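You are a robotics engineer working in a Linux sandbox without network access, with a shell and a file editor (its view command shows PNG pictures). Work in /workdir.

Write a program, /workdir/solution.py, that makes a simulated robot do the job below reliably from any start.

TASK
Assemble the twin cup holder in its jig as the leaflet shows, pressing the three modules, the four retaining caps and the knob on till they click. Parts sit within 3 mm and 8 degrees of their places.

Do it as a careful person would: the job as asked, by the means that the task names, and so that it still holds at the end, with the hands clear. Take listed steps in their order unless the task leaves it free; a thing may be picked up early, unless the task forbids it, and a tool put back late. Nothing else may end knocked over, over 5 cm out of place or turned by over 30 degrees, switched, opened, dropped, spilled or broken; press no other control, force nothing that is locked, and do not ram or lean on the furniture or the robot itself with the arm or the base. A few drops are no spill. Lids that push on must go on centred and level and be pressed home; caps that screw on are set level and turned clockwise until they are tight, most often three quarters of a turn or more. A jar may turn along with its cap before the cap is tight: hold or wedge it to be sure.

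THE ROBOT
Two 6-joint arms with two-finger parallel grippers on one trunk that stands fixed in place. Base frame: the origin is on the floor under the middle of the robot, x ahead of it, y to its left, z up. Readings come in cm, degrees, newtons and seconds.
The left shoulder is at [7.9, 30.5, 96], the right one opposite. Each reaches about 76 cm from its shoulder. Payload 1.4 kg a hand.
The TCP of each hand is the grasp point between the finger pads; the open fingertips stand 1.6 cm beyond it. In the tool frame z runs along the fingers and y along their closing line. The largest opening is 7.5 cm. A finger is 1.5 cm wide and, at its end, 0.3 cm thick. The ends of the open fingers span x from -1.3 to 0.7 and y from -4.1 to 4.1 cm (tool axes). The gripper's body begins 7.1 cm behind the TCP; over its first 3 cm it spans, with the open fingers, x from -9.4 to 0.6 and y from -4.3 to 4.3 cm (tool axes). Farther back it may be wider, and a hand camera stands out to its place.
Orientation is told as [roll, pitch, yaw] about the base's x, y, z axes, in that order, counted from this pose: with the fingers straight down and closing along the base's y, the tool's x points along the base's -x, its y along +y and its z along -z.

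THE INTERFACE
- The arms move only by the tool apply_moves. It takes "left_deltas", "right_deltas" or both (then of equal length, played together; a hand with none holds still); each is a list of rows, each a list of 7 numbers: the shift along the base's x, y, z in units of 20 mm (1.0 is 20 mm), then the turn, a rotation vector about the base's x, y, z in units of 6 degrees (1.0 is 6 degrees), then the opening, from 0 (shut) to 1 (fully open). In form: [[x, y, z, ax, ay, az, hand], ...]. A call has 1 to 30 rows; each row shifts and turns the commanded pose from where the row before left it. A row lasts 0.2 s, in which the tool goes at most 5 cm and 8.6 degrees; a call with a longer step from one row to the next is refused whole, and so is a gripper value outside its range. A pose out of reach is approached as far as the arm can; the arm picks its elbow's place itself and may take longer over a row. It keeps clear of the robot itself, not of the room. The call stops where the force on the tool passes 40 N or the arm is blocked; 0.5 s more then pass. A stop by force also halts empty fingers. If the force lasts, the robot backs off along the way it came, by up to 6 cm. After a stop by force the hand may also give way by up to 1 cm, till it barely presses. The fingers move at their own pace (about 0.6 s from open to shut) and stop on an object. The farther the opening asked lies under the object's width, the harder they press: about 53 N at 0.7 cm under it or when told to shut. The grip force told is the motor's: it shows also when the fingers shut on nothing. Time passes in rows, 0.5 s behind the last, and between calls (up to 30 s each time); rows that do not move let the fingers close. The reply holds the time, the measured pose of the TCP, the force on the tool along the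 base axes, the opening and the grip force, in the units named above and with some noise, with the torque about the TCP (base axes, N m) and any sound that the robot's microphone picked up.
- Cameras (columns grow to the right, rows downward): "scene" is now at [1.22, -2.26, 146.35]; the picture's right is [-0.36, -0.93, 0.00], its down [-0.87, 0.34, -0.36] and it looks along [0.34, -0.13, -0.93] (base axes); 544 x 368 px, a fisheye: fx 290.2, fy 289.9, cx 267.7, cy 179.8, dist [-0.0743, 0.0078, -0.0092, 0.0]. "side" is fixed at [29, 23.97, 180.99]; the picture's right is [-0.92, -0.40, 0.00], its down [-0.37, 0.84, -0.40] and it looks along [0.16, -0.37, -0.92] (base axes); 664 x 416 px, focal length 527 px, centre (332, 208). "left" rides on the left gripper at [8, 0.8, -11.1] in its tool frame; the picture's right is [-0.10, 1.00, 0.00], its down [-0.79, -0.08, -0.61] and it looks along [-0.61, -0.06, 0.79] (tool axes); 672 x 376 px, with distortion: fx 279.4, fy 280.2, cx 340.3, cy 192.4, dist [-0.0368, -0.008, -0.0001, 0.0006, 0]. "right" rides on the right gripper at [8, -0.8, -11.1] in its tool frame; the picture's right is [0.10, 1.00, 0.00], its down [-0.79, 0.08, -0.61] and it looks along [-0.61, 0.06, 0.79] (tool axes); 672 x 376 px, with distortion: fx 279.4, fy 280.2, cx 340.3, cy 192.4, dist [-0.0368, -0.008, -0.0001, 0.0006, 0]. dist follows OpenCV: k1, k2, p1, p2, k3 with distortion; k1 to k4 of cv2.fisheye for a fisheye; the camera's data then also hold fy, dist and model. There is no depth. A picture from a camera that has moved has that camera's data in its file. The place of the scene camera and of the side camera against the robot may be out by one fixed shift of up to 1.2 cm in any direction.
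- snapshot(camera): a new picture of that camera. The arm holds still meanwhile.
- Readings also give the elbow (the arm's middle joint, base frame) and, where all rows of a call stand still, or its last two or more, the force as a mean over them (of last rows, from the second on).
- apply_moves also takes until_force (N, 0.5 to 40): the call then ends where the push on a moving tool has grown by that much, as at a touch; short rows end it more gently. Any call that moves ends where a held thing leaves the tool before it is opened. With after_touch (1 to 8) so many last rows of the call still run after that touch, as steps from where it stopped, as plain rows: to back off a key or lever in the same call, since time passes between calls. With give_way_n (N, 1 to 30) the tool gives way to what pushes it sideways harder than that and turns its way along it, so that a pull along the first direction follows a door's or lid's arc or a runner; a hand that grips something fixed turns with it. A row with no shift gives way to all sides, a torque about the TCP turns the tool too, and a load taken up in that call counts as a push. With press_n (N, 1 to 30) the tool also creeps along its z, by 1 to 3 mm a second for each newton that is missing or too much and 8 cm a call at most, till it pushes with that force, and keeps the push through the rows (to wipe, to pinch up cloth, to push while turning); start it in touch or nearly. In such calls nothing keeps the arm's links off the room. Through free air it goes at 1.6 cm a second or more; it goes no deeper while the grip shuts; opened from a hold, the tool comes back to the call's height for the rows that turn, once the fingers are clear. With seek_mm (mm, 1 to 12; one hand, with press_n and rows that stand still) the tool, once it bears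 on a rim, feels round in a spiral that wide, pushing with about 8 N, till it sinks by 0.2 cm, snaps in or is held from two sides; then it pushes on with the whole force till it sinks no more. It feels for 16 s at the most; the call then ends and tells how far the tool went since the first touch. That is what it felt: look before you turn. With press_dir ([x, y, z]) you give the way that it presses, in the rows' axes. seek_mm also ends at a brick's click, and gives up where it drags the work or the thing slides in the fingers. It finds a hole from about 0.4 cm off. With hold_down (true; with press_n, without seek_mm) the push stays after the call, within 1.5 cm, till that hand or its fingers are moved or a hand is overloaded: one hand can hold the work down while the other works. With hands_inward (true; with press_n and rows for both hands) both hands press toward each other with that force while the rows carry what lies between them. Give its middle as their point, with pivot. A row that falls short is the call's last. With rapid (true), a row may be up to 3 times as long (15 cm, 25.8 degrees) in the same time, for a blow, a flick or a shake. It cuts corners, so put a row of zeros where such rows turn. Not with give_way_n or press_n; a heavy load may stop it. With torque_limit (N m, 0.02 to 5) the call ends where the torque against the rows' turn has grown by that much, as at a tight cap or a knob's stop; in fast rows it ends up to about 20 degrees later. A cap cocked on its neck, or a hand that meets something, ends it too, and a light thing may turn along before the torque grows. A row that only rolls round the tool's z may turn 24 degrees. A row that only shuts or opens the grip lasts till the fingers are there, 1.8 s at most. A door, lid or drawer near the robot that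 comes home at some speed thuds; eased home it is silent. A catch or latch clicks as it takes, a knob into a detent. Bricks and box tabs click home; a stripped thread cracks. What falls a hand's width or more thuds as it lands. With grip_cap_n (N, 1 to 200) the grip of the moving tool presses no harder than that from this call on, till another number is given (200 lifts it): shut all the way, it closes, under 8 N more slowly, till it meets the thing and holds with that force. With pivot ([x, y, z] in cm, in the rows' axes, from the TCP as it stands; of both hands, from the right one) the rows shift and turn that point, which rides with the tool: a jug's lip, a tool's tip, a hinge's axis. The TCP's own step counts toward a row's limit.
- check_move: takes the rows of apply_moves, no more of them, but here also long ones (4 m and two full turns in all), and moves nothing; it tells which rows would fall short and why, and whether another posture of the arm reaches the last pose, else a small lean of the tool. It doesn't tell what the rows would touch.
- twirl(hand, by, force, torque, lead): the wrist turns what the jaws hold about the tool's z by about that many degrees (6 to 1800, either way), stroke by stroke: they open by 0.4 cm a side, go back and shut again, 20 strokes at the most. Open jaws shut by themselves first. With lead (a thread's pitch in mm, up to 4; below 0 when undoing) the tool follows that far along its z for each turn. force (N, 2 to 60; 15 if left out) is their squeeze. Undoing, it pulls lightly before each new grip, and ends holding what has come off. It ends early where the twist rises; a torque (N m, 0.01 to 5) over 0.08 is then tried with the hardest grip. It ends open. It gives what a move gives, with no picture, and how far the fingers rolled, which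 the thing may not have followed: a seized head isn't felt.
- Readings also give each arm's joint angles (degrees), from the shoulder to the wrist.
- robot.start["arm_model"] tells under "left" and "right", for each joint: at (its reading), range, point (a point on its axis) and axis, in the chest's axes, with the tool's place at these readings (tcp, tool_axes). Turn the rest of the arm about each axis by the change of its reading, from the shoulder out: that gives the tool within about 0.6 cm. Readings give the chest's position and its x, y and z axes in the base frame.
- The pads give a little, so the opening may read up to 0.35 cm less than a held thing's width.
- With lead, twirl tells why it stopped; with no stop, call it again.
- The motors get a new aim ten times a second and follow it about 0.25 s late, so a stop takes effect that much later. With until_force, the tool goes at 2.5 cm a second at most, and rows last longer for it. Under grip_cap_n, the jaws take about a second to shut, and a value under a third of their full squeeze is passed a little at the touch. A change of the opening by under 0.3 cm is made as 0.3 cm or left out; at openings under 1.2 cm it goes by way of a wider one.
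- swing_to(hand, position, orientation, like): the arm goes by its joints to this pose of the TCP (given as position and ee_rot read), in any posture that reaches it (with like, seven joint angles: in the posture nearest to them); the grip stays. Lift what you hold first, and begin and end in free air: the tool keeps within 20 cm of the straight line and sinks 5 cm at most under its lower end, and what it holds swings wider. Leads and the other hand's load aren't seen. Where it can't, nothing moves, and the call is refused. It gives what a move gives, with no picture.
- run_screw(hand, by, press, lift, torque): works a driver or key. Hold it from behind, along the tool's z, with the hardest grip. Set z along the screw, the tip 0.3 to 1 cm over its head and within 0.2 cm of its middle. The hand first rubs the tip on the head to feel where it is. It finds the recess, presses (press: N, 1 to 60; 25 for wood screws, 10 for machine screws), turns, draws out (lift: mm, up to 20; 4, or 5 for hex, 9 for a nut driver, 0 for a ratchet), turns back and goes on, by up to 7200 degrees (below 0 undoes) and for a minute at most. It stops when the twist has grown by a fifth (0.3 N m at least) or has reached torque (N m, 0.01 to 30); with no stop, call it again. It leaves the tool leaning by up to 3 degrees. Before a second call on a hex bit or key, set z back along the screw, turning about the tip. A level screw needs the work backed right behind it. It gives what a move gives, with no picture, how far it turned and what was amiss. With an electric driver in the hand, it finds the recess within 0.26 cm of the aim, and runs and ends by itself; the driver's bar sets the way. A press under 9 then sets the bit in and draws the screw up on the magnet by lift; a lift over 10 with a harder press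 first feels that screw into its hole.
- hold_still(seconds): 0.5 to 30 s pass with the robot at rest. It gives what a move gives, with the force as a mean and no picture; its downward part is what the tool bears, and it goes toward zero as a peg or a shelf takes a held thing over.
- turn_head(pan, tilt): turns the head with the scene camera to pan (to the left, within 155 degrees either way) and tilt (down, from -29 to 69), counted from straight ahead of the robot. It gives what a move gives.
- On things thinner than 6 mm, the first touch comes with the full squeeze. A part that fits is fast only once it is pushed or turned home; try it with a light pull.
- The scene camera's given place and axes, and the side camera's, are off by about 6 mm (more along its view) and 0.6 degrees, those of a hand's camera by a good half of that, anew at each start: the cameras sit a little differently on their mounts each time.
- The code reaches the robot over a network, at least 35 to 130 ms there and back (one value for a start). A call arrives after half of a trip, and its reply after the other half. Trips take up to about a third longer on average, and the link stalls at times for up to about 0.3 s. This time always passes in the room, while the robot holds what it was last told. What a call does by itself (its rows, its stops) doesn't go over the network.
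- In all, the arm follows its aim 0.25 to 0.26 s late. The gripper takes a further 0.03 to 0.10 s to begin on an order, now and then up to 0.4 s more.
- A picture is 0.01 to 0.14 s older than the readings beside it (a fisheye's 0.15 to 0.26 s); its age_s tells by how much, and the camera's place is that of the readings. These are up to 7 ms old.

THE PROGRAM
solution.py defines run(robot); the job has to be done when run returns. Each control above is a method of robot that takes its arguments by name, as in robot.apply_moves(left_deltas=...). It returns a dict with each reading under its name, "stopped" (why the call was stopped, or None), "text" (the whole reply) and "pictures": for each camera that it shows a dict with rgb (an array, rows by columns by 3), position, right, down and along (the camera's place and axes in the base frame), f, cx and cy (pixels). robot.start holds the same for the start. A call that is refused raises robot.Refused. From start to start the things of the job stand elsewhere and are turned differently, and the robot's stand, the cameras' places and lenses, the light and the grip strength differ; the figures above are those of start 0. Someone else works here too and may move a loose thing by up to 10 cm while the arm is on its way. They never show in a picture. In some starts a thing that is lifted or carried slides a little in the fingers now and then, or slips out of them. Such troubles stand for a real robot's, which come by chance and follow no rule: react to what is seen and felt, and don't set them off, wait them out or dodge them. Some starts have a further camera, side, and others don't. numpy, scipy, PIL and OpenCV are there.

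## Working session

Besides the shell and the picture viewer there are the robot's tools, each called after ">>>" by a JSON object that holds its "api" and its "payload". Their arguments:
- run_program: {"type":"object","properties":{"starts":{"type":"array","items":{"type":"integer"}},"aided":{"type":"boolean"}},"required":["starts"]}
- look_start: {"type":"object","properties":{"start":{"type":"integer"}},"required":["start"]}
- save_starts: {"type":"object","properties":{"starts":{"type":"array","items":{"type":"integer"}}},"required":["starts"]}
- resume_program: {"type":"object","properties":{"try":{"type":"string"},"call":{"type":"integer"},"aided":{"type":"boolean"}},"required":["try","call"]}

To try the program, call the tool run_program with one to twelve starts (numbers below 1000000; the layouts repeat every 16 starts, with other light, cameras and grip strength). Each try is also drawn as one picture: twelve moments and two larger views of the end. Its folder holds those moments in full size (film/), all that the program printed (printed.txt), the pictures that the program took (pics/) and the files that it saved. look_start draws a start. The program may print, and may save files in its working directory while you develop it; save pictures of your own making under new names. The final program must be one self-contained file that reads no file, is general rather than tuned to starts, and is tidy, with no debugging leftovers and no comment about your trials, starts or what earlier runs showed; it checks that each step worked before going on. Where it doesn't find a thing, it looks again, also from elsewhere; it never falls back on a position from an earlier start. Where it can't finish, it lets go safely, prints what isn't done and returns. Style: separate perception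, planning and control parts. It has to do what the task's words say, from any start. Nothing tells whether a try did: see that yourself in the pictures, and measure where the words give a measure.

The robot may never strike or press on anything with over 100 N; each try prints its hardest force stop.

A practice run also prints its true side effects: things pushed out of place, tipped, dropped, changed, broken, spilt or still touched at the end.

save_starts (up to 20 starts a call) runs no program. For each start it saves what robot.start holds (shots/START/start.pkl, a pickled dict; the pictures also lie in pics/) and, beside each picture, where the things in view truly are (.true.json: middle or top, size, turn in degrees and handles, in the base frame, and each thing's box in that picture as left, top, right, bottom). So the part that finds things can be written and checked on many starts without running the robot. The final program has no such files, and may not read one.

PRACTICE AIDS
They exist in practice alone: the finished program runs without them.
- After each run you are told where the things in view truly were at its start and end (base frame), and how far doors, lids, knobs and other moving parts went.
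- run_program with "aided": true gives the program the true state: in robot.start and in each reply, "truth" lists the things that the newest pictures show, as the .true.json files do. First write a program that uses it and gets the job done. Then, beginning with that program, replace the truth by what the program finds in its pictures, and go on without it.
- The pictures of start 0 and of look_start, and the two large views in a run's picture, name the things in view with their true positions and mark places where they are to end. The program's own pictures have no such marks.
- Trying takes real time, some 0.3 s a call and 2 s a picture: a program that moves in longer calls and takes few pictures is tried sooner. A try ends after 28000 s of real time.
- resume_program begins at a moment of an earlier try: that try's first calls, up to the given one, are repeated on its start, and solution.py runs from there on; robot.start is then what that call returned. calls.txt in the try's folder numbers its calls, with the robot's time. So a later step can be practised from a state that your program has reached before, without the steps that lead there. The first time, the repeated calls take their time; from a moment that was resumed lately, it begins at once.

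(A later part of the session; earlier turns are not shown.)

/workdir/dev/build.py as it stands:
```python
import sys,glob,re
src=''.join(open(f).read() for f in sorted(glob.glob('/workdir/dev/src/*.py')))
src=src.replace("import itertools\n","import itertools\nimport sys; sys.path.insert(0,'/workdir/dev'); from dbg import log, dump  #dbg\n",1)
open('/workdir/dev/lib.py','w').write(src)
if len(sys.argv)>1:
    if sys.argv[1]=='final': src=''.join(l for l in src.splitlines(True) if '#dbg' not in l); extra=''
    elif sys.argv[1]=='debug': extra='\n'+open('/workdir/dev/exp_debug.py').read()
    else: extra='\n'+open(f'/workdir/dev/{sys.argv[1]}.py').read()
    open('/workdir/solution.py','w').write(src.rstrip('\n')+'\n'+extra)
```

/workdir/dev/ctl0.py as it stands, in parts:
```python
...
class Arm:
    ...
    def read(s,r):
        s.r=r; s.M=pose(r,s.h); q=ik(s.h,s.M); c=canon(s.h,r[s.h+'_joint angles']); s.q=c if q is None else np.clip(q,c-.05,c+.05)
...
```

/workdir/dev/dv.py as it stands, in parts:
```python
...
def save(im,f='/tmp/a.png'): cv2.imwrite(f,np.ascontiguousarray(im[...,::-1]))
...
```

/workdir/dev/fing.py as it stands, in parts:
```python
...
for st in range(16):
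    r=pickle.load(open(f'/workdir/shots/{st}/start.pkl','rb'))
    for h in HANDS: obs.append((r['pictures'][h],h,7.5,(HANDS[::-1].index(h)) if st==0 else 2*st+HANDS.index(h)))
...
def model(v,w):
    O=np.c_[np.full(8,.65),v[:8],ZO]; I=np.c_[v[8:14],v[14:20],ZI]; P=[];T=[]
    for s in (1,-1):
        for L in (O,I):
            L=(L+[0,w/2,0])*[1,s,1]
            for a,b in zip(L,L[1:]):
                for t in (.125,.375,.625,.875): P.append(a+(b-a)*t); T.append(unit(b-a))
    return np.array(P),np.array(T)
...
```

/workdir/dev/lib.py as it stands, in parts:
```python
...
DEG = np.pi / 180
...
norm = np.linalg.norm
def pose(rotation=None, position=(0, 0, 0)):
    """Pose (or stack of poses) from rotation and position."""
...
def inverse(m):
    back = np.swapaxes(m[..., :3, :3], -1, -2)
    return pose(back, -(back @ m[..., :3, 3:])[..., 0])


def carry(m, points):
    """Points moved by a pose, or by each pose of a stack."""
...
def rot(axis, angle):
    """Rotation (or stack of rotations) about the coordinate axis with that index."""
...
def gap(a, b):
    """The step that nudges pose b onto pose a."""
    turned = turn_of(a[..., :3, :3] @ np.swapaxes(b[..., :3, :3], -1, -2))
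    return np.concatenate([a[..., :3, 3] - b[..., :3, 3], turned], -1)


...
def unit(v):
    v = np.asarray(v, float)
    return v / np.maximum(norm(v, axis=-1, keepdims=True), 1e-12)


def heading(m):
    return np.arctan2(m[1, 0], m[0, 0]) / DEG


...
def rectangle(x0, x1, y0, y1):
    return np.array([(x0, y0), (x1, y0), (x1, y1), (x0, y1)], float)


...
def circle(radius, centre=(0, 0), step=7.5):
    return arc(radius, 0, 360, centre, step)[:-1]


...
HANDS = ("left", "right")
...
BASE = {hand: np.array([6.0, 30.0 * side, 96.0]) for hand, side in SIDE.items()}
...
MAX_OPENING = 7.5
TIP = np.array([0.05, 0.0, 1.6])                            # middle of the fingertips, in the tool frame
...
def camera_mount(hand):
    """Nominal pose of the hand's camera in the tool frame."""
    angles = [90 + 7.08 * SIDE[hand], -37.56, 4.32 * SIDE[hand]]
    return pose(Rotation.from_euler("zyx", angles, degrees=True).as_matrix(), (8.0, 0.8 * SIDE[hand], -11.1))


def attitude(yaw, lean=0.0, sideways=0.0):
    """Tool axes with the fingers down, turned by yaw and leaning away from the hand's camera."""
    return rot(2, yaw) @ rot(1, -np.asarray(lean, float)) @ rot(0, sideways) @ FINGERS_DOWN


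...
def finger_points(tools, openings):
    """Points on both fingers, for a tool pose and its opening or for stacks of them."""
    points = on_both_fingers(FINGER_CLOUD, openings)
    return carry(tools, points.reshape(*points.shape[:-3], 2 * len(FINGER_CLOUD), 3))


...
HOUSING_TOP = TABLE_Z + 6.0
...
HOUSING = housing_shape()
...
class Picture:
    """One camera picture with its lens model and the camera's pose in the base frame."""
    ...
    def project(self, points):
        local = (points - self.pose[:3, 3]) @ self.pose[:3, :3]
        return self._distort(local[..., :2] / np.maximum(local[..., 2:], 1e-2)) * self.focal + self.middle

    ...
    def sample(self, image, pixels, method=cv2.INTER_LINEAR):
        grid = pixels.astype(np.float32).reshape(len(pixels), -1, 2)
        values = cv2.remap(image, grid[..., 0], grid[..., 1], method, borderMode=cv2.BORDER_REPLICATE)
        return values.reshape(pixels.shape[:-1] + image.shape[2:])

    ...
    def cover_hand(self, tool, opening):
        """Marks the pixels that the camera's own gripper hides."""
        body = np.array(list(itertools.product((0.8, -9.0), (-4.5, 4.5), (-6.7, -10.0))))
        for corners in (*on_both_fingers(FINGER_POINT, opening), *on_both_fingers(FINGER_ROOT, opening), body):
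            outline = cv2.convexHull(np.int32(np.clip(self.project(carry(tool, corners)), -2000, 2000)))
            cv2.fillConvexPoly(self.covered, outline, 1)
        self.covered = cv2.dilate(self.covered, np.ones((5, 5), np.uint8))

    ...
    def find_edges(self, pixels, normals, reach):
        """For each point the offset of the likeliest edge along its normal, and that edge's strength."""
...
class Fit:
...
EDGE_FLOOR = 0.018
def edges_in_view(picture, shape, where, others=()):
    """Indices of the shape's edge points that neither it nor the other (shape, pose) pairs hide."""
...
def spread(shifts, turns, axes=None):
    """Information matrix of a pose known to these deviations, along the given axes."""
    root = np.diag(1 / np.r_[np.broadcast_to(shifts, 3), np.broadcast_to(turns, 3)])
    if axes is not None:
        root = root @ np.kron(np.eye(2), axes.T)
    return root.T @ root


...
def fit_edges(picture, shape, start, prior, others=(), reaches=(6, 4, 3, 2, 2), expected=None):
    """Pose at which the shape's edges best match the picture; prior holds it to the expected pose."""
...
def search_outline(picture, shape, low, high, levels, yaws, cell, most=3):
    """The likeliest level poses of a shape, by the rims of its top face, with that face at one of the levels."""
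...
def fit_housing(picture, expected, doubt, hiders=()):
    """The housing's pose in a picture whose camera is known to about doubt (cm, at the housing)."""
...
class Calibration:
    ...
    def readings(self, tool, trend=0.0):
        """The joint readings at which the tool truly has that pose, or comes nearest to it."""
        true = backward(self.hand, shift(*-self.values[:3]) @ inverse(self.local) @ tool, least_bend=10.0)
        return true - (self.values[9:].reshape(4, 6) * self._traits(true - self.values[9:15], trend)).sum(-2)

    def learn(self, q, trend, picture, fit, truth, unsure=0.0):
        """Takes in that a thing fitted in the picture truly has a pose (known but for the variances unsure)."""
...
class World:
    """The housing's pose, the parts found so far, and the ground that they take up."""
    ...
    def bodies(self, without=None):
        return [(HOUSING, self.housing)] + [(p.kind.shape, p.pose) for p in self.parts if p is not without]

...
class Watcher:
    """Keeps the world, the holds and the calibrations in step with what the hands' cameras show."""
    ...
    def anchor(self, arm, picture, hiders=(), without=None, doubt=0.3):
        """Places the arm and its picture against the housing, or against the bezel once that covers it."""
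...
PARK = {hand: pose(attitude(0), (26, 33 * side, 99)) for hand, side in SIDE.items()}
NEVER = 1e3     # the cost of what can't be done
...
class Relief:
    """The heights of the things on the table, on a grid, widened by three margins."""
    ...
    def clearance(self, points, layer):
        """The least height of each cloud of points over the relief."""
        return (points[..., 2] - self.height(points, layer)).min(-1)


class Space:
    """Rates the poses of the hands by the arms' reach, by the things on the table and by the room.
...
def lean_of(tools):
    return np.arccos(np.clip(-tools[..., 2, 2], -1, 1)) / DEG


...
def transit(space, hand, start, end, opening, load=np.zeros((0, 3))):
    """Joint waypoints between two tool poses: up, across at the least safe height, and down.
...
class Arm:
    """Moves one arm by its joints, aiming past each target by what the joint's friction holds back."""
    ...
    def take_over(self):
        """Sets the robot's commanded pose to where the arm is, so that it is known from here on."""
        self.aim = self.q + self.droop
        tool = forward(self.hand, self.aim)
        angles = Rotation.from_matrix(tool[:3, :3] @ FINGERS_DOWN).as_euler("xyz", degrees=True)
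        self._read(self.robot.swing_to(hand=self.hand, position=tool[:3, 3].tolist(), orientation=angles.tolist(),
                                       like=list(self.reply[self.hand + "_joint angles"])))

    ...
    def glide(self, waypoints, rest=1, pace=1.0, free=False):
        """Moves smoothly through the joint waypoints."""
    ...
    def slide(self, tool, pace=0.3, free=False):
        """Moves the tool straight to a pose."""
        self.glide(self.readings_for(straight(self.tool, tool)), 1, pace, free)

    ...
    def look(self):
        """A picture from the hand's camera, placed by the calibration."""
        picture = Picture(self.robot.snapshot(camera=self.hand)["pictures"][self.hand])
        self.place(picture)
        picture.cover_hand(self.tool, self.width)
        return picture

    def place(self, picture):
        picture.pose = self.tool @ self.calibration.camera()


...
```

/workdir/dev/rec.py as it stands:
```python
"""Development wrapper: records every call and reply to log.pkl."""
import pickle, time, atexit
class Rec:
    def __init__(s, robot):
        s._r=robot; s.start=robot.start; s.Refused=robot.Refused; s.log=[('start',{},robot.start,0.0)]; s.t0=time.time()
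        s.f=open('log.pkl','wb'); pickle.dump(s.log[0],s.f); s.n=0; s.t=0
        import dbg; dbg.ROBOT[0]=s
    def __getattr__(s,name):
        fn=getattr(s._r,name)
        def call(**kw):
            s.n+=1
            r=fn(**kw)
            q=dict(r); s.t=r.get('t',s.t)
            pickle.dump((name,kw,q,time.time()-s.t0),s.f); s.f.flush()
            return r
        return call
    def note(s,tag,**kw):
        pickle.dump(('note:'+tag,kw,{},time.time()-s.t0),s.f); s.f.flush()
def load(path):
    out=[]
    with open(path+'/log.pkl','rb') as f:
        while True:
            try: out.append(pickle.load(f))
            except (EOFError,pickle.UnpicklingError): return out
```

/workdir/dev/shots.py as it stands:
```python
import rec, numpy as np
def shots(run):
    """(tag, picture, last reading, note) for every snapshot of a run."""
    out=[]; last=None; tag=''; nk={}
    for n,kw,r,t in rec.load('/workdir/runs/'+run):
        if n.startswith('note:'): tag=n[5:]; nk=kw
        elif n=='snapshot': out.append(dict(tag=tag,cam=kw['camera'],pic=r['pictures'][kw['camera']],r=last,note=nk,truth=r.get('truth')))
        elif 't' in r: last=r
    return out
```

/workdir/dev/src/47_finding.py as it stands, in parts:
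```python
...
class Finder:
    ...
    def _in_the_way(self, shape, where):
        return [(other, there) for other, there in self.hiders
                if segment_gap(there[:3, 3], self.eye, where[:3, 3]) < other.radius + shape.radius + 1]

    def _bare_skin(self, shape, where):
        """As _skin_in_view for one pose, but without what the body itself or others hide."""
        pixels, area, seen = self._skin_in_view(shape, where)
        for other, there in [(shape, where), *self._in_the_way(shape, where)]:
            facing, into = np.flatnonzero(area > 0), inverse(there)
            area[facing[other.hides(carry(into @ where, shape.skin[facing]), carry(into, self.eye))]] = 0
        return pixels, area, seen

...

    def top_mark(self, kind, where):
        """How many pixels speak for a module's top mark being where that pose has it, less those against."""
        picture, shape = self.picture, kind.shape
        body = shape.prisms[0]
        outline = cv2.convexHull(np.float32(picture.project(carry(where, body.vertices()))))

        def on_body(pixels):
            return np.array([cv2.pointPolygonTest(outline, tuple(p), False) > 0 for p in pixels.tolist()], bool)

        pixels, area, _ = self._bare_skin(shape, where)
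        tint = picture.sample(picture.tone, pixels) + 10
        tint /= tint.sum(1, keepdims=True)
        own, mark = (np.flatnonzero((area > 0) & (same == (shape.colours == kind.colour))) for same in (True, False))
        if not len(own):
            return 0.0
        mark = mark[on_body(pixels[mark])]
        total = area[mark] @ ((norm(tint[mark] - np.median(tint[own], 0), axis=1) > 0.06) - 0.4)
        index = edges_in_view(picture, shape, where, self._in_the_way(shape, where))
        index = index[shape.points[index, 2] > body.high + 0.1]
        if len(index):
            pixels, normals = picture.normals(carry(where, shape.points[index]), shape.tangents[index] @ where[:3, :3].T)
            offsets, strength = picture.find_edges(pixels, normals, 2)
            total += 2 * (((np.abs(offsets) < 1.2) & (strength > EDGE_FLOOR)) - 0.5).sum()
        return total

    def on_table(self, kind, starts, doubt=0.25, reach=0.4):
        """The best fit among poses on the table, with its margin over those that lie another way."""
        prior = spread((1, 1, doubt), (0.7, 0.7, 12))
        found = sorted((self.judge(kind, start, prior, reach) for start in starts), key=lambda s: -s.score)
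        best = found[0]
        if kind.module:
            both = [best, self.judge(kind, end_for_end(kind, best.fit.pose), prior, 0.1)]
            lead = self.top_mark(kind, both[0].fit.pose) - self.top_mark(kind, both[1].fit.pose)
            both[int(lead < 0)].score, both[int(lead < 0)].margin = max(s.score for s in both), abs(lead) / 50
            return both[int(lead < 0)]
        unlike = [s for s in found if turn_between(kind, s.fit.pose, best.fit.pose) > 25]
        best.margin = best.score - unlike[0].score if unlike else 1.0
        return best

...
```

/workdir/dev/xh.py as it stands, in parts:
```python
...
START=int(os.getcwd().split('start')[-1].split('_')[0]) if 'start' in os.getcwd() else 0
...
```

View /tmp/a.png

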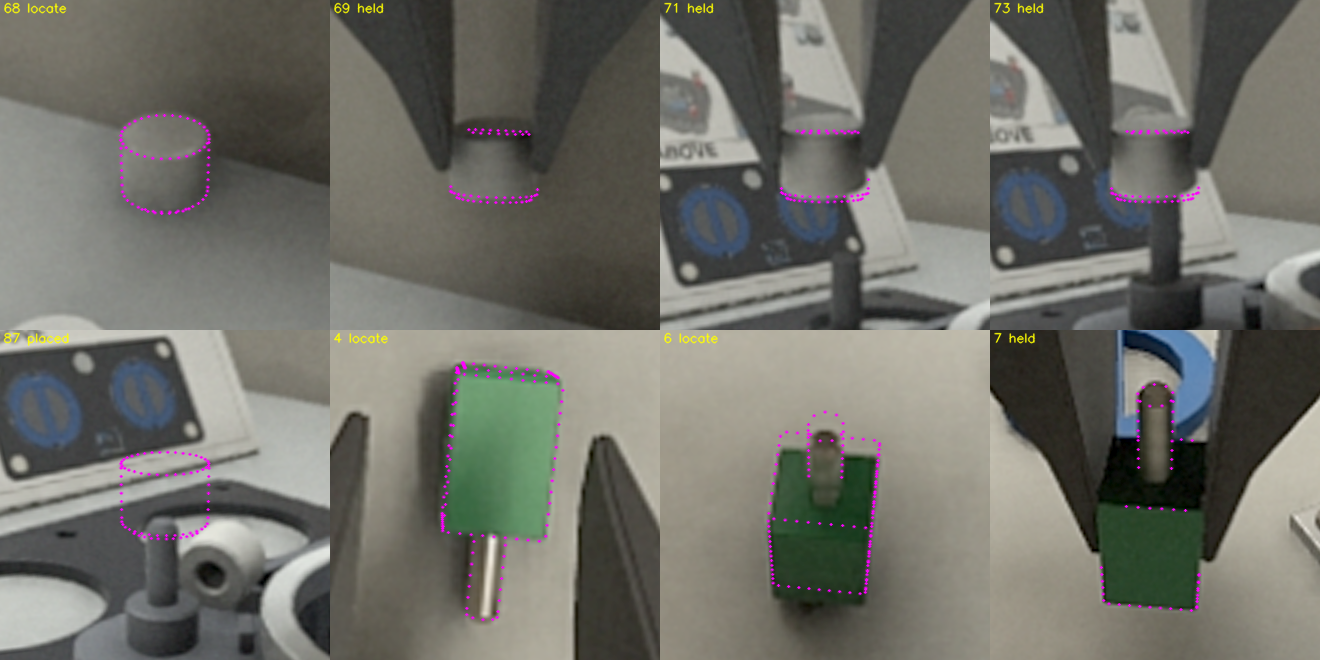

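```bash
cd /workdir/dev
python - <<'E'
p='src/47_finding.py'; s=open(p).read()
old=s[s.index("    def top_mark("):s.index("    def on_table(")]
new='''    def top_mark(self, kind, where):
        """How many pixels speak for a module's top being where that pose has it, less those against.

        The top is told by a shaft that stands out, or by a patch that is bluer than the body.
        """
        picture, shape = self.picture, kind.shape
        if kind.height > shape.prisms[0].high + 0.1:
            index = edges_in_view(picture, shape, where, self._in_the_way(shape, where))
            index = index[shape.points[index, 2] > shape.prisms[0].high + 0.1]
            if not len(index):
                return 0.0
            pixels, normals = picture.normals(carry(where, shape.points[index]), shape.tangents[index] @ where[:3, :3].T)
            offsets, strength = picture.find_edges(pixels, normals, 2)
            return 2 * (((np.abs(offsets) < 1.2) & (strength > EDGE_FLOOR)) - 0.5).sum()
        pixels, area, _ = self._bare_skin(shape, where)
        tone = picture.sample(picture.tone, pixels) + 10
        blueness = (tone[:, 2] - tone[:, 0]) / tone.sum(1)
        body, patch = area * (shape.colours == kind.colour), area * (shape.colours != kind.colour)
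        excess = patch @ blueness / (patch.sum() + 1e-6) - body @ blueness / (body.sum() + 1e-6)
        return patch.sum() * np.clip(excess / 0.015 - 1, -0.4, 1.5)

'''
s=s.replace(old,new); open(p,'w').write(s)
E
cat > src/66_views.py <<'E'
# ======================================================================================
# Planning: viewpoints
# ======================================================================================

def viewpoint(space, hand, point, distance, bearing=0.0, lean=0.0):
    """The cost and the tool pose of the best view of a point, with the camera about so far from it.

    The bearing is the wanted direction of the view, counted from the line between the arm and the point.
    """
    away = point - BASE[hand]
    bearings, leans, distances = (grid.ravel() for grid in np.meshgrid(
        np.arange(-110, 111, 10), np.arange(-20, 51, 5), distance * np.array([1, 1.2, 1.45])))
    axes = attitude(np.arctan2(away[1], away[0]) / DEG + bearings, leans)
    camera = space.calibrations[hand].camera()
    target = camera[:3, 3] + np.outer(distances, unit(camera[:3, 2] - 0.12 * camera[:3, 1]))
    tools = pose(axes, point - (axes @ target[..., None])[..., 0])
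    cost = space.cost(hand, tools, lift=0.0) + ((bearings - bearing) / 25) ** 2 + ((leans - lean) / 14) ** 2
    cost += 8 * (distances / distance - 1)
    cost += NEVER * (space.relief.clearance(finger_points(tools, MAX_OPENING), Relief.WIDE) < 1.5)
    return cost.min(), tools[cost.argmin()]


E
python build.py
cat > exp_survey.py <<'E'
exec(open('/workdir/dev/xh.py').read())
def run(robot):
    robot=rec.Rec(robot)
    arms={h:Arm(robot,h) for h in HANDS}; first={}
    for h,a in arms.items():
        p=Picture(robot.start['pictures'][h]); a.place(p); p.cover_hand(a.tool,a.width)
        F=search_outline(p,HOUSING,(25,-55),(80,40),HOUSING_TOP+np.array([-2,0,2]),np.arange(-110,-69,4),.3)
        f=max((fit_housing(p,w,1.5) for v,w in F[:2]),key=lambda f:f.support); first[h]=(p,f); log(h,f.support,f.pose[:3,3],heading(f.pose))
    p=Picture(robot.start['pictures']['scene'])
    F=search_outline(p,HOUSING,(25,-55),(80,40),[HOUSING_TOP],np.arange(-110,-69,4),.3)
    f=max((fit_edges(p,HOUSING,w,spread((2,2,1),(.5,.5,5)),(),(3,2,2)) for v,w in F[:2]),key=lambda f:f.support); log('scene',f.support,f.pose[:3,3],heading(f.pose))
    good=[f] if f.support>.6 else [f for p,f in first.values() if f.support>.7]
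    H=pose(rot(2,np.mean([heading(f.pose) for f in good])),np.r_[np.mean([f.pose[:2,3] for f in good],0),HOUSING_TOP])
    T=pickle.load(open('/workdir/dev/lay.pkl','rb'))[START%16][0]; log('true',T[:3,3],heading(T))
    for h,a in arms.items():
        p,f=first[h]
        if f.support>.7:
            for k in range(2): a.calibration.views=[]; a.calibration.learn(a.q,a.trend,p,f,H)
        a.calibration.local=np.eye(4); a.take_over(); a.glide([a.calibration.readings(PARK[h])])
    robot.note('H',H=H); world=World(H); W=Watcher(world)
    world.ground=carry(H,np.c_[rectangle(-44,32,-19,22),np.zeros(4)])[:,:2]
    space=Space(Relief(world.bodies()),world.ground,{h:a.calibration for h,a in arms.items()})
    def go(a,T):
        a.calibration.local=np.eye(4); a.glide(transit(space,a.hand,a.tool,T,7.5),free=True)
    spots=[carry(H,[x,y,-6.]) for k,y in enumerate((-10,7,24)) for x in (-40,-24,-8,8,24)[::1-2*(k%2)]]
    side=[min(HANDS,key=lambda h:norm(s-BASE[h])) for s in spots]
    for h in ('left','right'):
        a=arms[h]
        for d,b,l in ((30,0,10),(22,60,5),(22,0,35),(22,-60,5)):
            c,T=viewpoint(space,h,H[:3,3],d,b,l)
            if c<NEVER:
                go(a,T); robot.note('house',q=a.q,trend=a.trend,tool=a.tool,width=a.width,hand=h); W.anchor(a,a.look(),doubt=1.)
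        for s,hh in zip(spots,side):
            if hh==h:
                c,T=viewpoint(space,h,s,33); log('view',h,carry(inverse(H),s),c,lean_of(T),T[:3,3])
                if c<NEVER: go(a,T); robot.note('survey',q=a.q,trend=a.trend,tool=a.tool,width=a.width,hand=h); a.look()
        if h=='right' and START in (1,3):
            a.grip=0.
            for y in (-4,8):
                T=pose(attitude(heading(H),60),carry(H,[31.5,y,6.])); go(a,T)
                for x in np.arange(33,39.1,1.):
                    T=pose(T[:3,:3],carry(H,[x,y,6.])); a.slide(T,.15); e=gap(T,a.tool)
                    log('wall',y,x,carry(inverse(H)@a.tool,TIP),a.reply['right_wrist_force'])
                    if norm(e[:2])>1.2: break
                a.slide(pose(T[:3,:3],carry(H,[29.5,y,6.])))
            a.grip=7.5
        go(a,PARK[h])
    log('end')
E
python build.py exp_survey; python -c "
import sys; sys.path.insert(0,'/workdir/dev')
from dv import *
LAY=pickle.load(open('lay.pkl','rb'))
class C(Calibration):
    def __init__(s,h): super().__init__(h,Fit(camera_mount(h),information=np.eye(6)))
cal={h:C(h) for h in HANDS}
for st in (1,10):
    H=LAY[st][0].copy(); H[2,3]=80; w=World(H); g=carry(H,np.c_[rectangle(-44,32,-19,22),np.zeros(4)])[:,:2]; space=Space(Relief(w.bodies()),g,cal)
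    for y in (-10,7,24):
        for x in (-40,-24,-8,8,24):
            s=carry(H,[x,y,-6.]); h=min(HANDS,key=lambda h:norm(s-BASE[h])); c,T=viewpoint(space,h,s,33); print(st,x,y,h,round(c,1),round(lean_of(T)),carry(inverse(H),T[:3,3]),end=' | ')
        print()
    for h in HANDS:
        for d,b,l in ((30,0,10),(22,60,5),(22,0,35),(22,-60,5)):
            c,T=viewpoint(space,h,H[:3,3],d,b,l); print(h,round(c,1),round(lean_of(T)),carry(inverse(H),T[:3,3]),end=' | ')
        print()
" | tr -s ' '
```

```text
1 -40 -10 left 0.0 0 [-40.3 -18.92 11.21] | 1 -24 -10 left 0.0 0 [-28.31 -17.81 11.21] | 1 -8 -10 left 0.0 0 [-14.67 -15.93 11.21] | 1 8 -10 right 0.0 0 [ 12.13 -17.91 11.21] | 1 24 -10 right 0.0 0 [ 24.33 -18.92 11.21] | 
1 -40 7 left 0.0 0 [-40.49 -1.91 11.21] | 1 -24 7 left 0.1 5 [-27.65 -2.72 10.37] | 1 -8 7 left 0.5 10 [-14.83 -2.58 9.4 ] | 1 8 7 right 0.1 5 [11.54 -2.76 10.37] | 1 24 7 right 0.1 5 [24.44 -3.37 10.37] | 
1 -40 24 left 2.1 20 [-40.42 9.75 7.13] | 1 -24 24 left 2.6 20 [-27.77 10.25 7.13] | 1 -8 24 left 4.6 30 [-15.49 9.51 4.46] | 1 8 24 right 3.2 25 [11.9 9.16 5.84] | 1 24 24 right 3.2 25 [24.4 8.66 5.84] | 
left 0.1 15 [-7.8 -7.63 12.23] | left 2.2 20 [-0.49 -5.7 6.19] | left 0.0 35 [-4.98 -5.1 4.5 ] | left 2.5 20 [-5.7 -0.5 6.19] | 
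right 0.0 10 [ 4.96 -8.45 13.14] | right 0.1 10 [4.56 0.01 7.09] | right 0.0 35 [ 3.43 -6.25 4.5 ] | right 0.1 10 [-2.27 -3.96 7.09] | 
10 -40 -10 left 0.0 0 [-44.41 -17.75 11.21] | 10 -24 -10 left 0.0 0 [-30.72 -15.87 11.21] | 10 -8 -10 right 0.0 0 [ -3.97 -17.96 11.21] | 10 8 -10 right 0.0 0 [ 8.19 -18.92 11.21] | 10 24 -10 right 0.0 0 [ 20.54 -18.22 11.21] | 
10 -40 7 left 0.1 5 [-43.74 -2.69 10.37] | 10 -24 7 left 0.5 10 [-30.9 -2.53 9.4 ] | 10 -8 7 right 0.1 5 [-4.56 -2.79 10.37] | 10 8 7 right 0.1 5 [ 8.34 -3.38 10.37] | 10 24 7 right 0.1 5 [21.29 -3.02 10.37] | 
10 -40 24 left 2.7 20 [-43.87 10.28 7.13] | 10 -24 24 left 4.6 30 [-31.58 9.55 4.46] | 10 -8 24 right 3.2 25 [-4.21 9.13 5.84] | 10 8 24 right 3.2 25 [8.28 8.66 5.84] | 10 24 24 right 3.4 25 [20.81 8.99 5.84] | 
left 2.0 30 [-11.23 -7.83 9. ] | left 10.2 35 [-7.86 -7.9 6.3 ] | left 0.1 40 [-6.1 -4.35 3.86] | left 9.0 35 [-10.76 -2.91 6.3 ] | 
right 0.0 10 [ 1.89 -9.62 13.14] | right 0.0 5 [ 3.72 -1.25 7.46] | right 0.0 35 [ 1.17 -7.03 4.5 ] | right 0.0 5 [-2.95 -2.6 7.46] | 
```

```bash
cd /workdir/dev; ls ../shots | tr '\n' ' '; python - <<'E'
from dv import *
LAY=pickle.load(open('lay.pkl','rb'))
ims=[]
for st in (10,):
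    S=pickle.load(open(f'/workdir/shots/{st}/start.pkl','rb')); print(S['pictures'].keys())
    ims.append(cv2.resize(S['pictures']['left']['rgb'],None,fx=1.1,fy=1.1)); ims.append(cv2.resize(S['pictures']['right']['rgb'],None,fx=1.1,fy=1.1))
    p=Picture(S['pictures']['scene']); H=LAY[st][0]
    X,Y=np.meshgrid(np.arange(-75,48.17,1/12),np.arange(40,-22,-1/12)); P=carry(H,np.stack([X,Y,0*X],-1).reshape(-1,3)).reshape(*X.shape,3); P[...,2]=74
    im=p.sample(p.rgb,p.project(P),cv2.INTER_CUBIC)
    for k in range(16):
        for n,c,yaw,size in LAY[k][1]:
            x,y,_=carry(inverse(LAY[k][0]),c); cv2.circle(im,(int((x+75)*12),int((40-y)*12)),3,{'cap':(255,0,255),'knob':(0,255,255)}.get(n,(255,0,0)),-1)
    for x in range(-70,50,10): cv2.putText(im,str(x),((x+75)*12,735),0,.4,(255,255,0))
    for y in range(-20,40,10): cv2.putText(im,str(y),(0,(40-y)*12),0,.4,(255,255,0))
top=np.hstack(ims); save(np.vstack([top,im[:,:top.shape[1]]]))
E
```

```text
0 1 10 11 12 13 14 15 2 3 4 5 6 7 8 9 dict_keys(['scene', 'right', 'left', 'side'])
```

View /tmp/a.png

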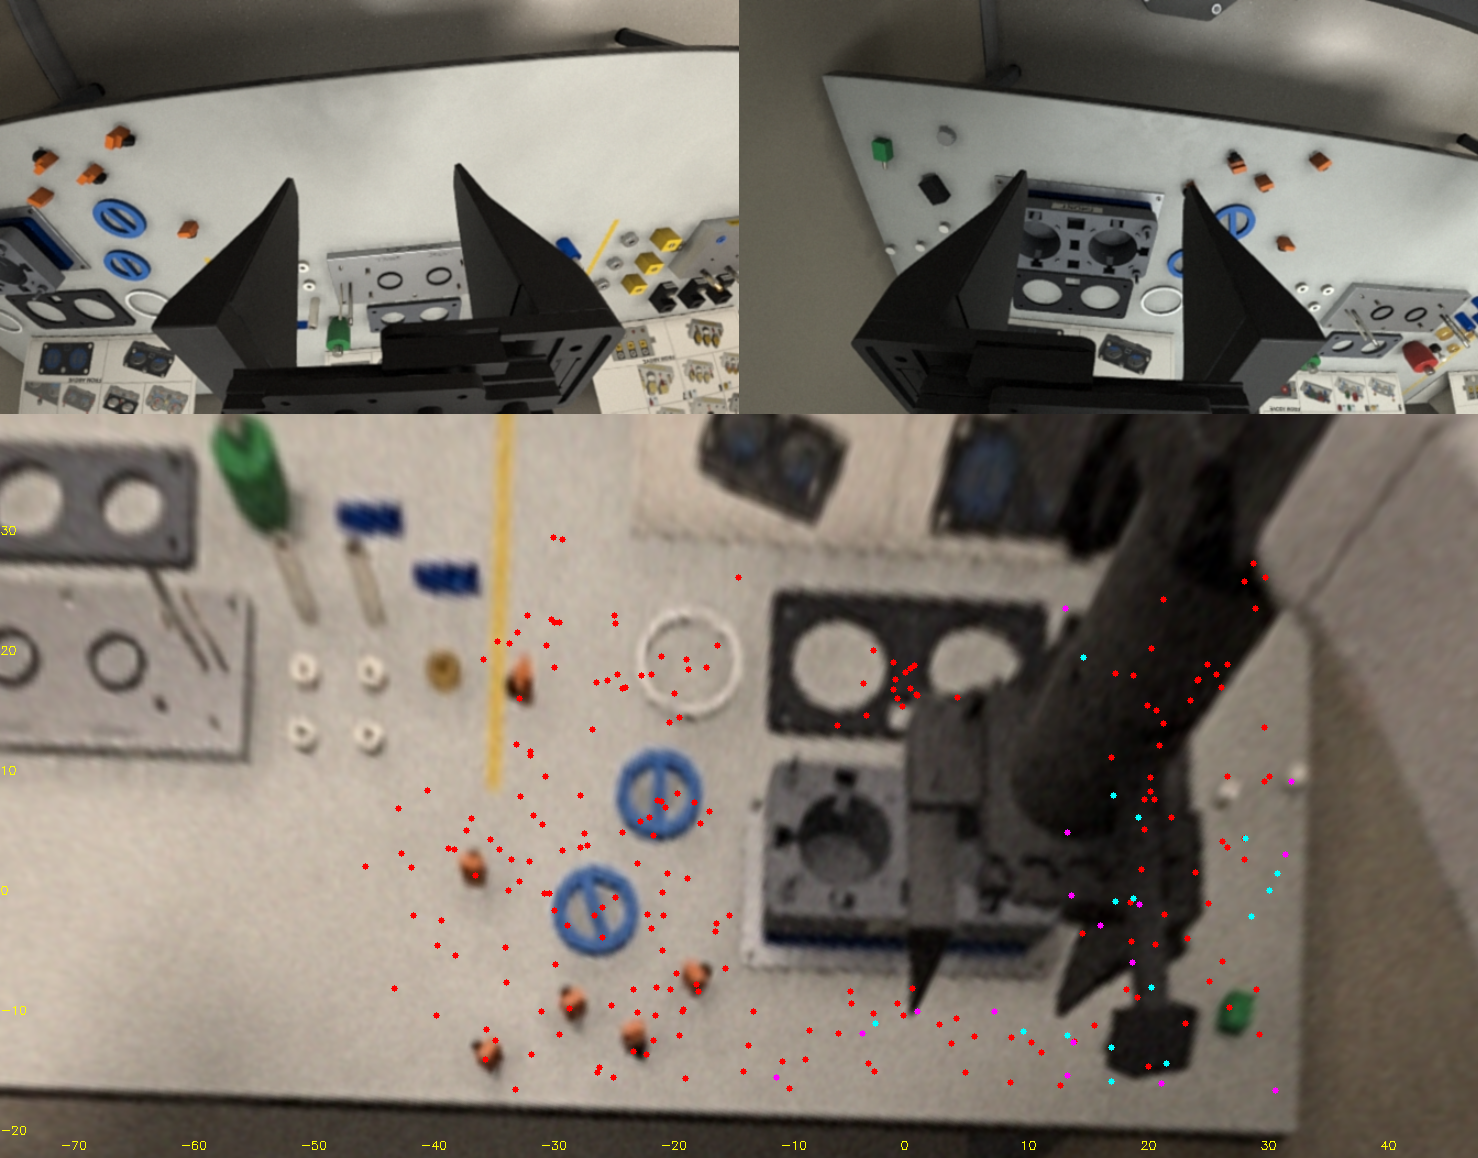

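```bash
cd /workdir/dev; sed -i 's/for x in (-40,-24,-8,8,24)\[::1-2\*(k%2)\]\]/for x in (-36,-21,-6,9,24)[::1-2*(k%2)]]/; s/enumerate((-10,7,24))/enumerate((-10,6,21))/' exp_survey.py; python build.py exp_survey; /usr/bin/time -f "%M kB %e s" python -c "import lib"; free -m; df -h /workdir | tail -1; (sleep 100; free -m > /tmp/mem.txt; ps aux --sort=-rss | head -4 | cut -c1-150 >> /tmp/mem.txt) > /dev/null 2>&1 &
```

```text
               total        used        free      shared  buff/cache   available
Mem:            3984         314        3590          13         299        3670
Swap:              0           0           0
/dev/vda        252G  2.2G   79G   3% /bash: /usr/bin/time: No such file or directory
```

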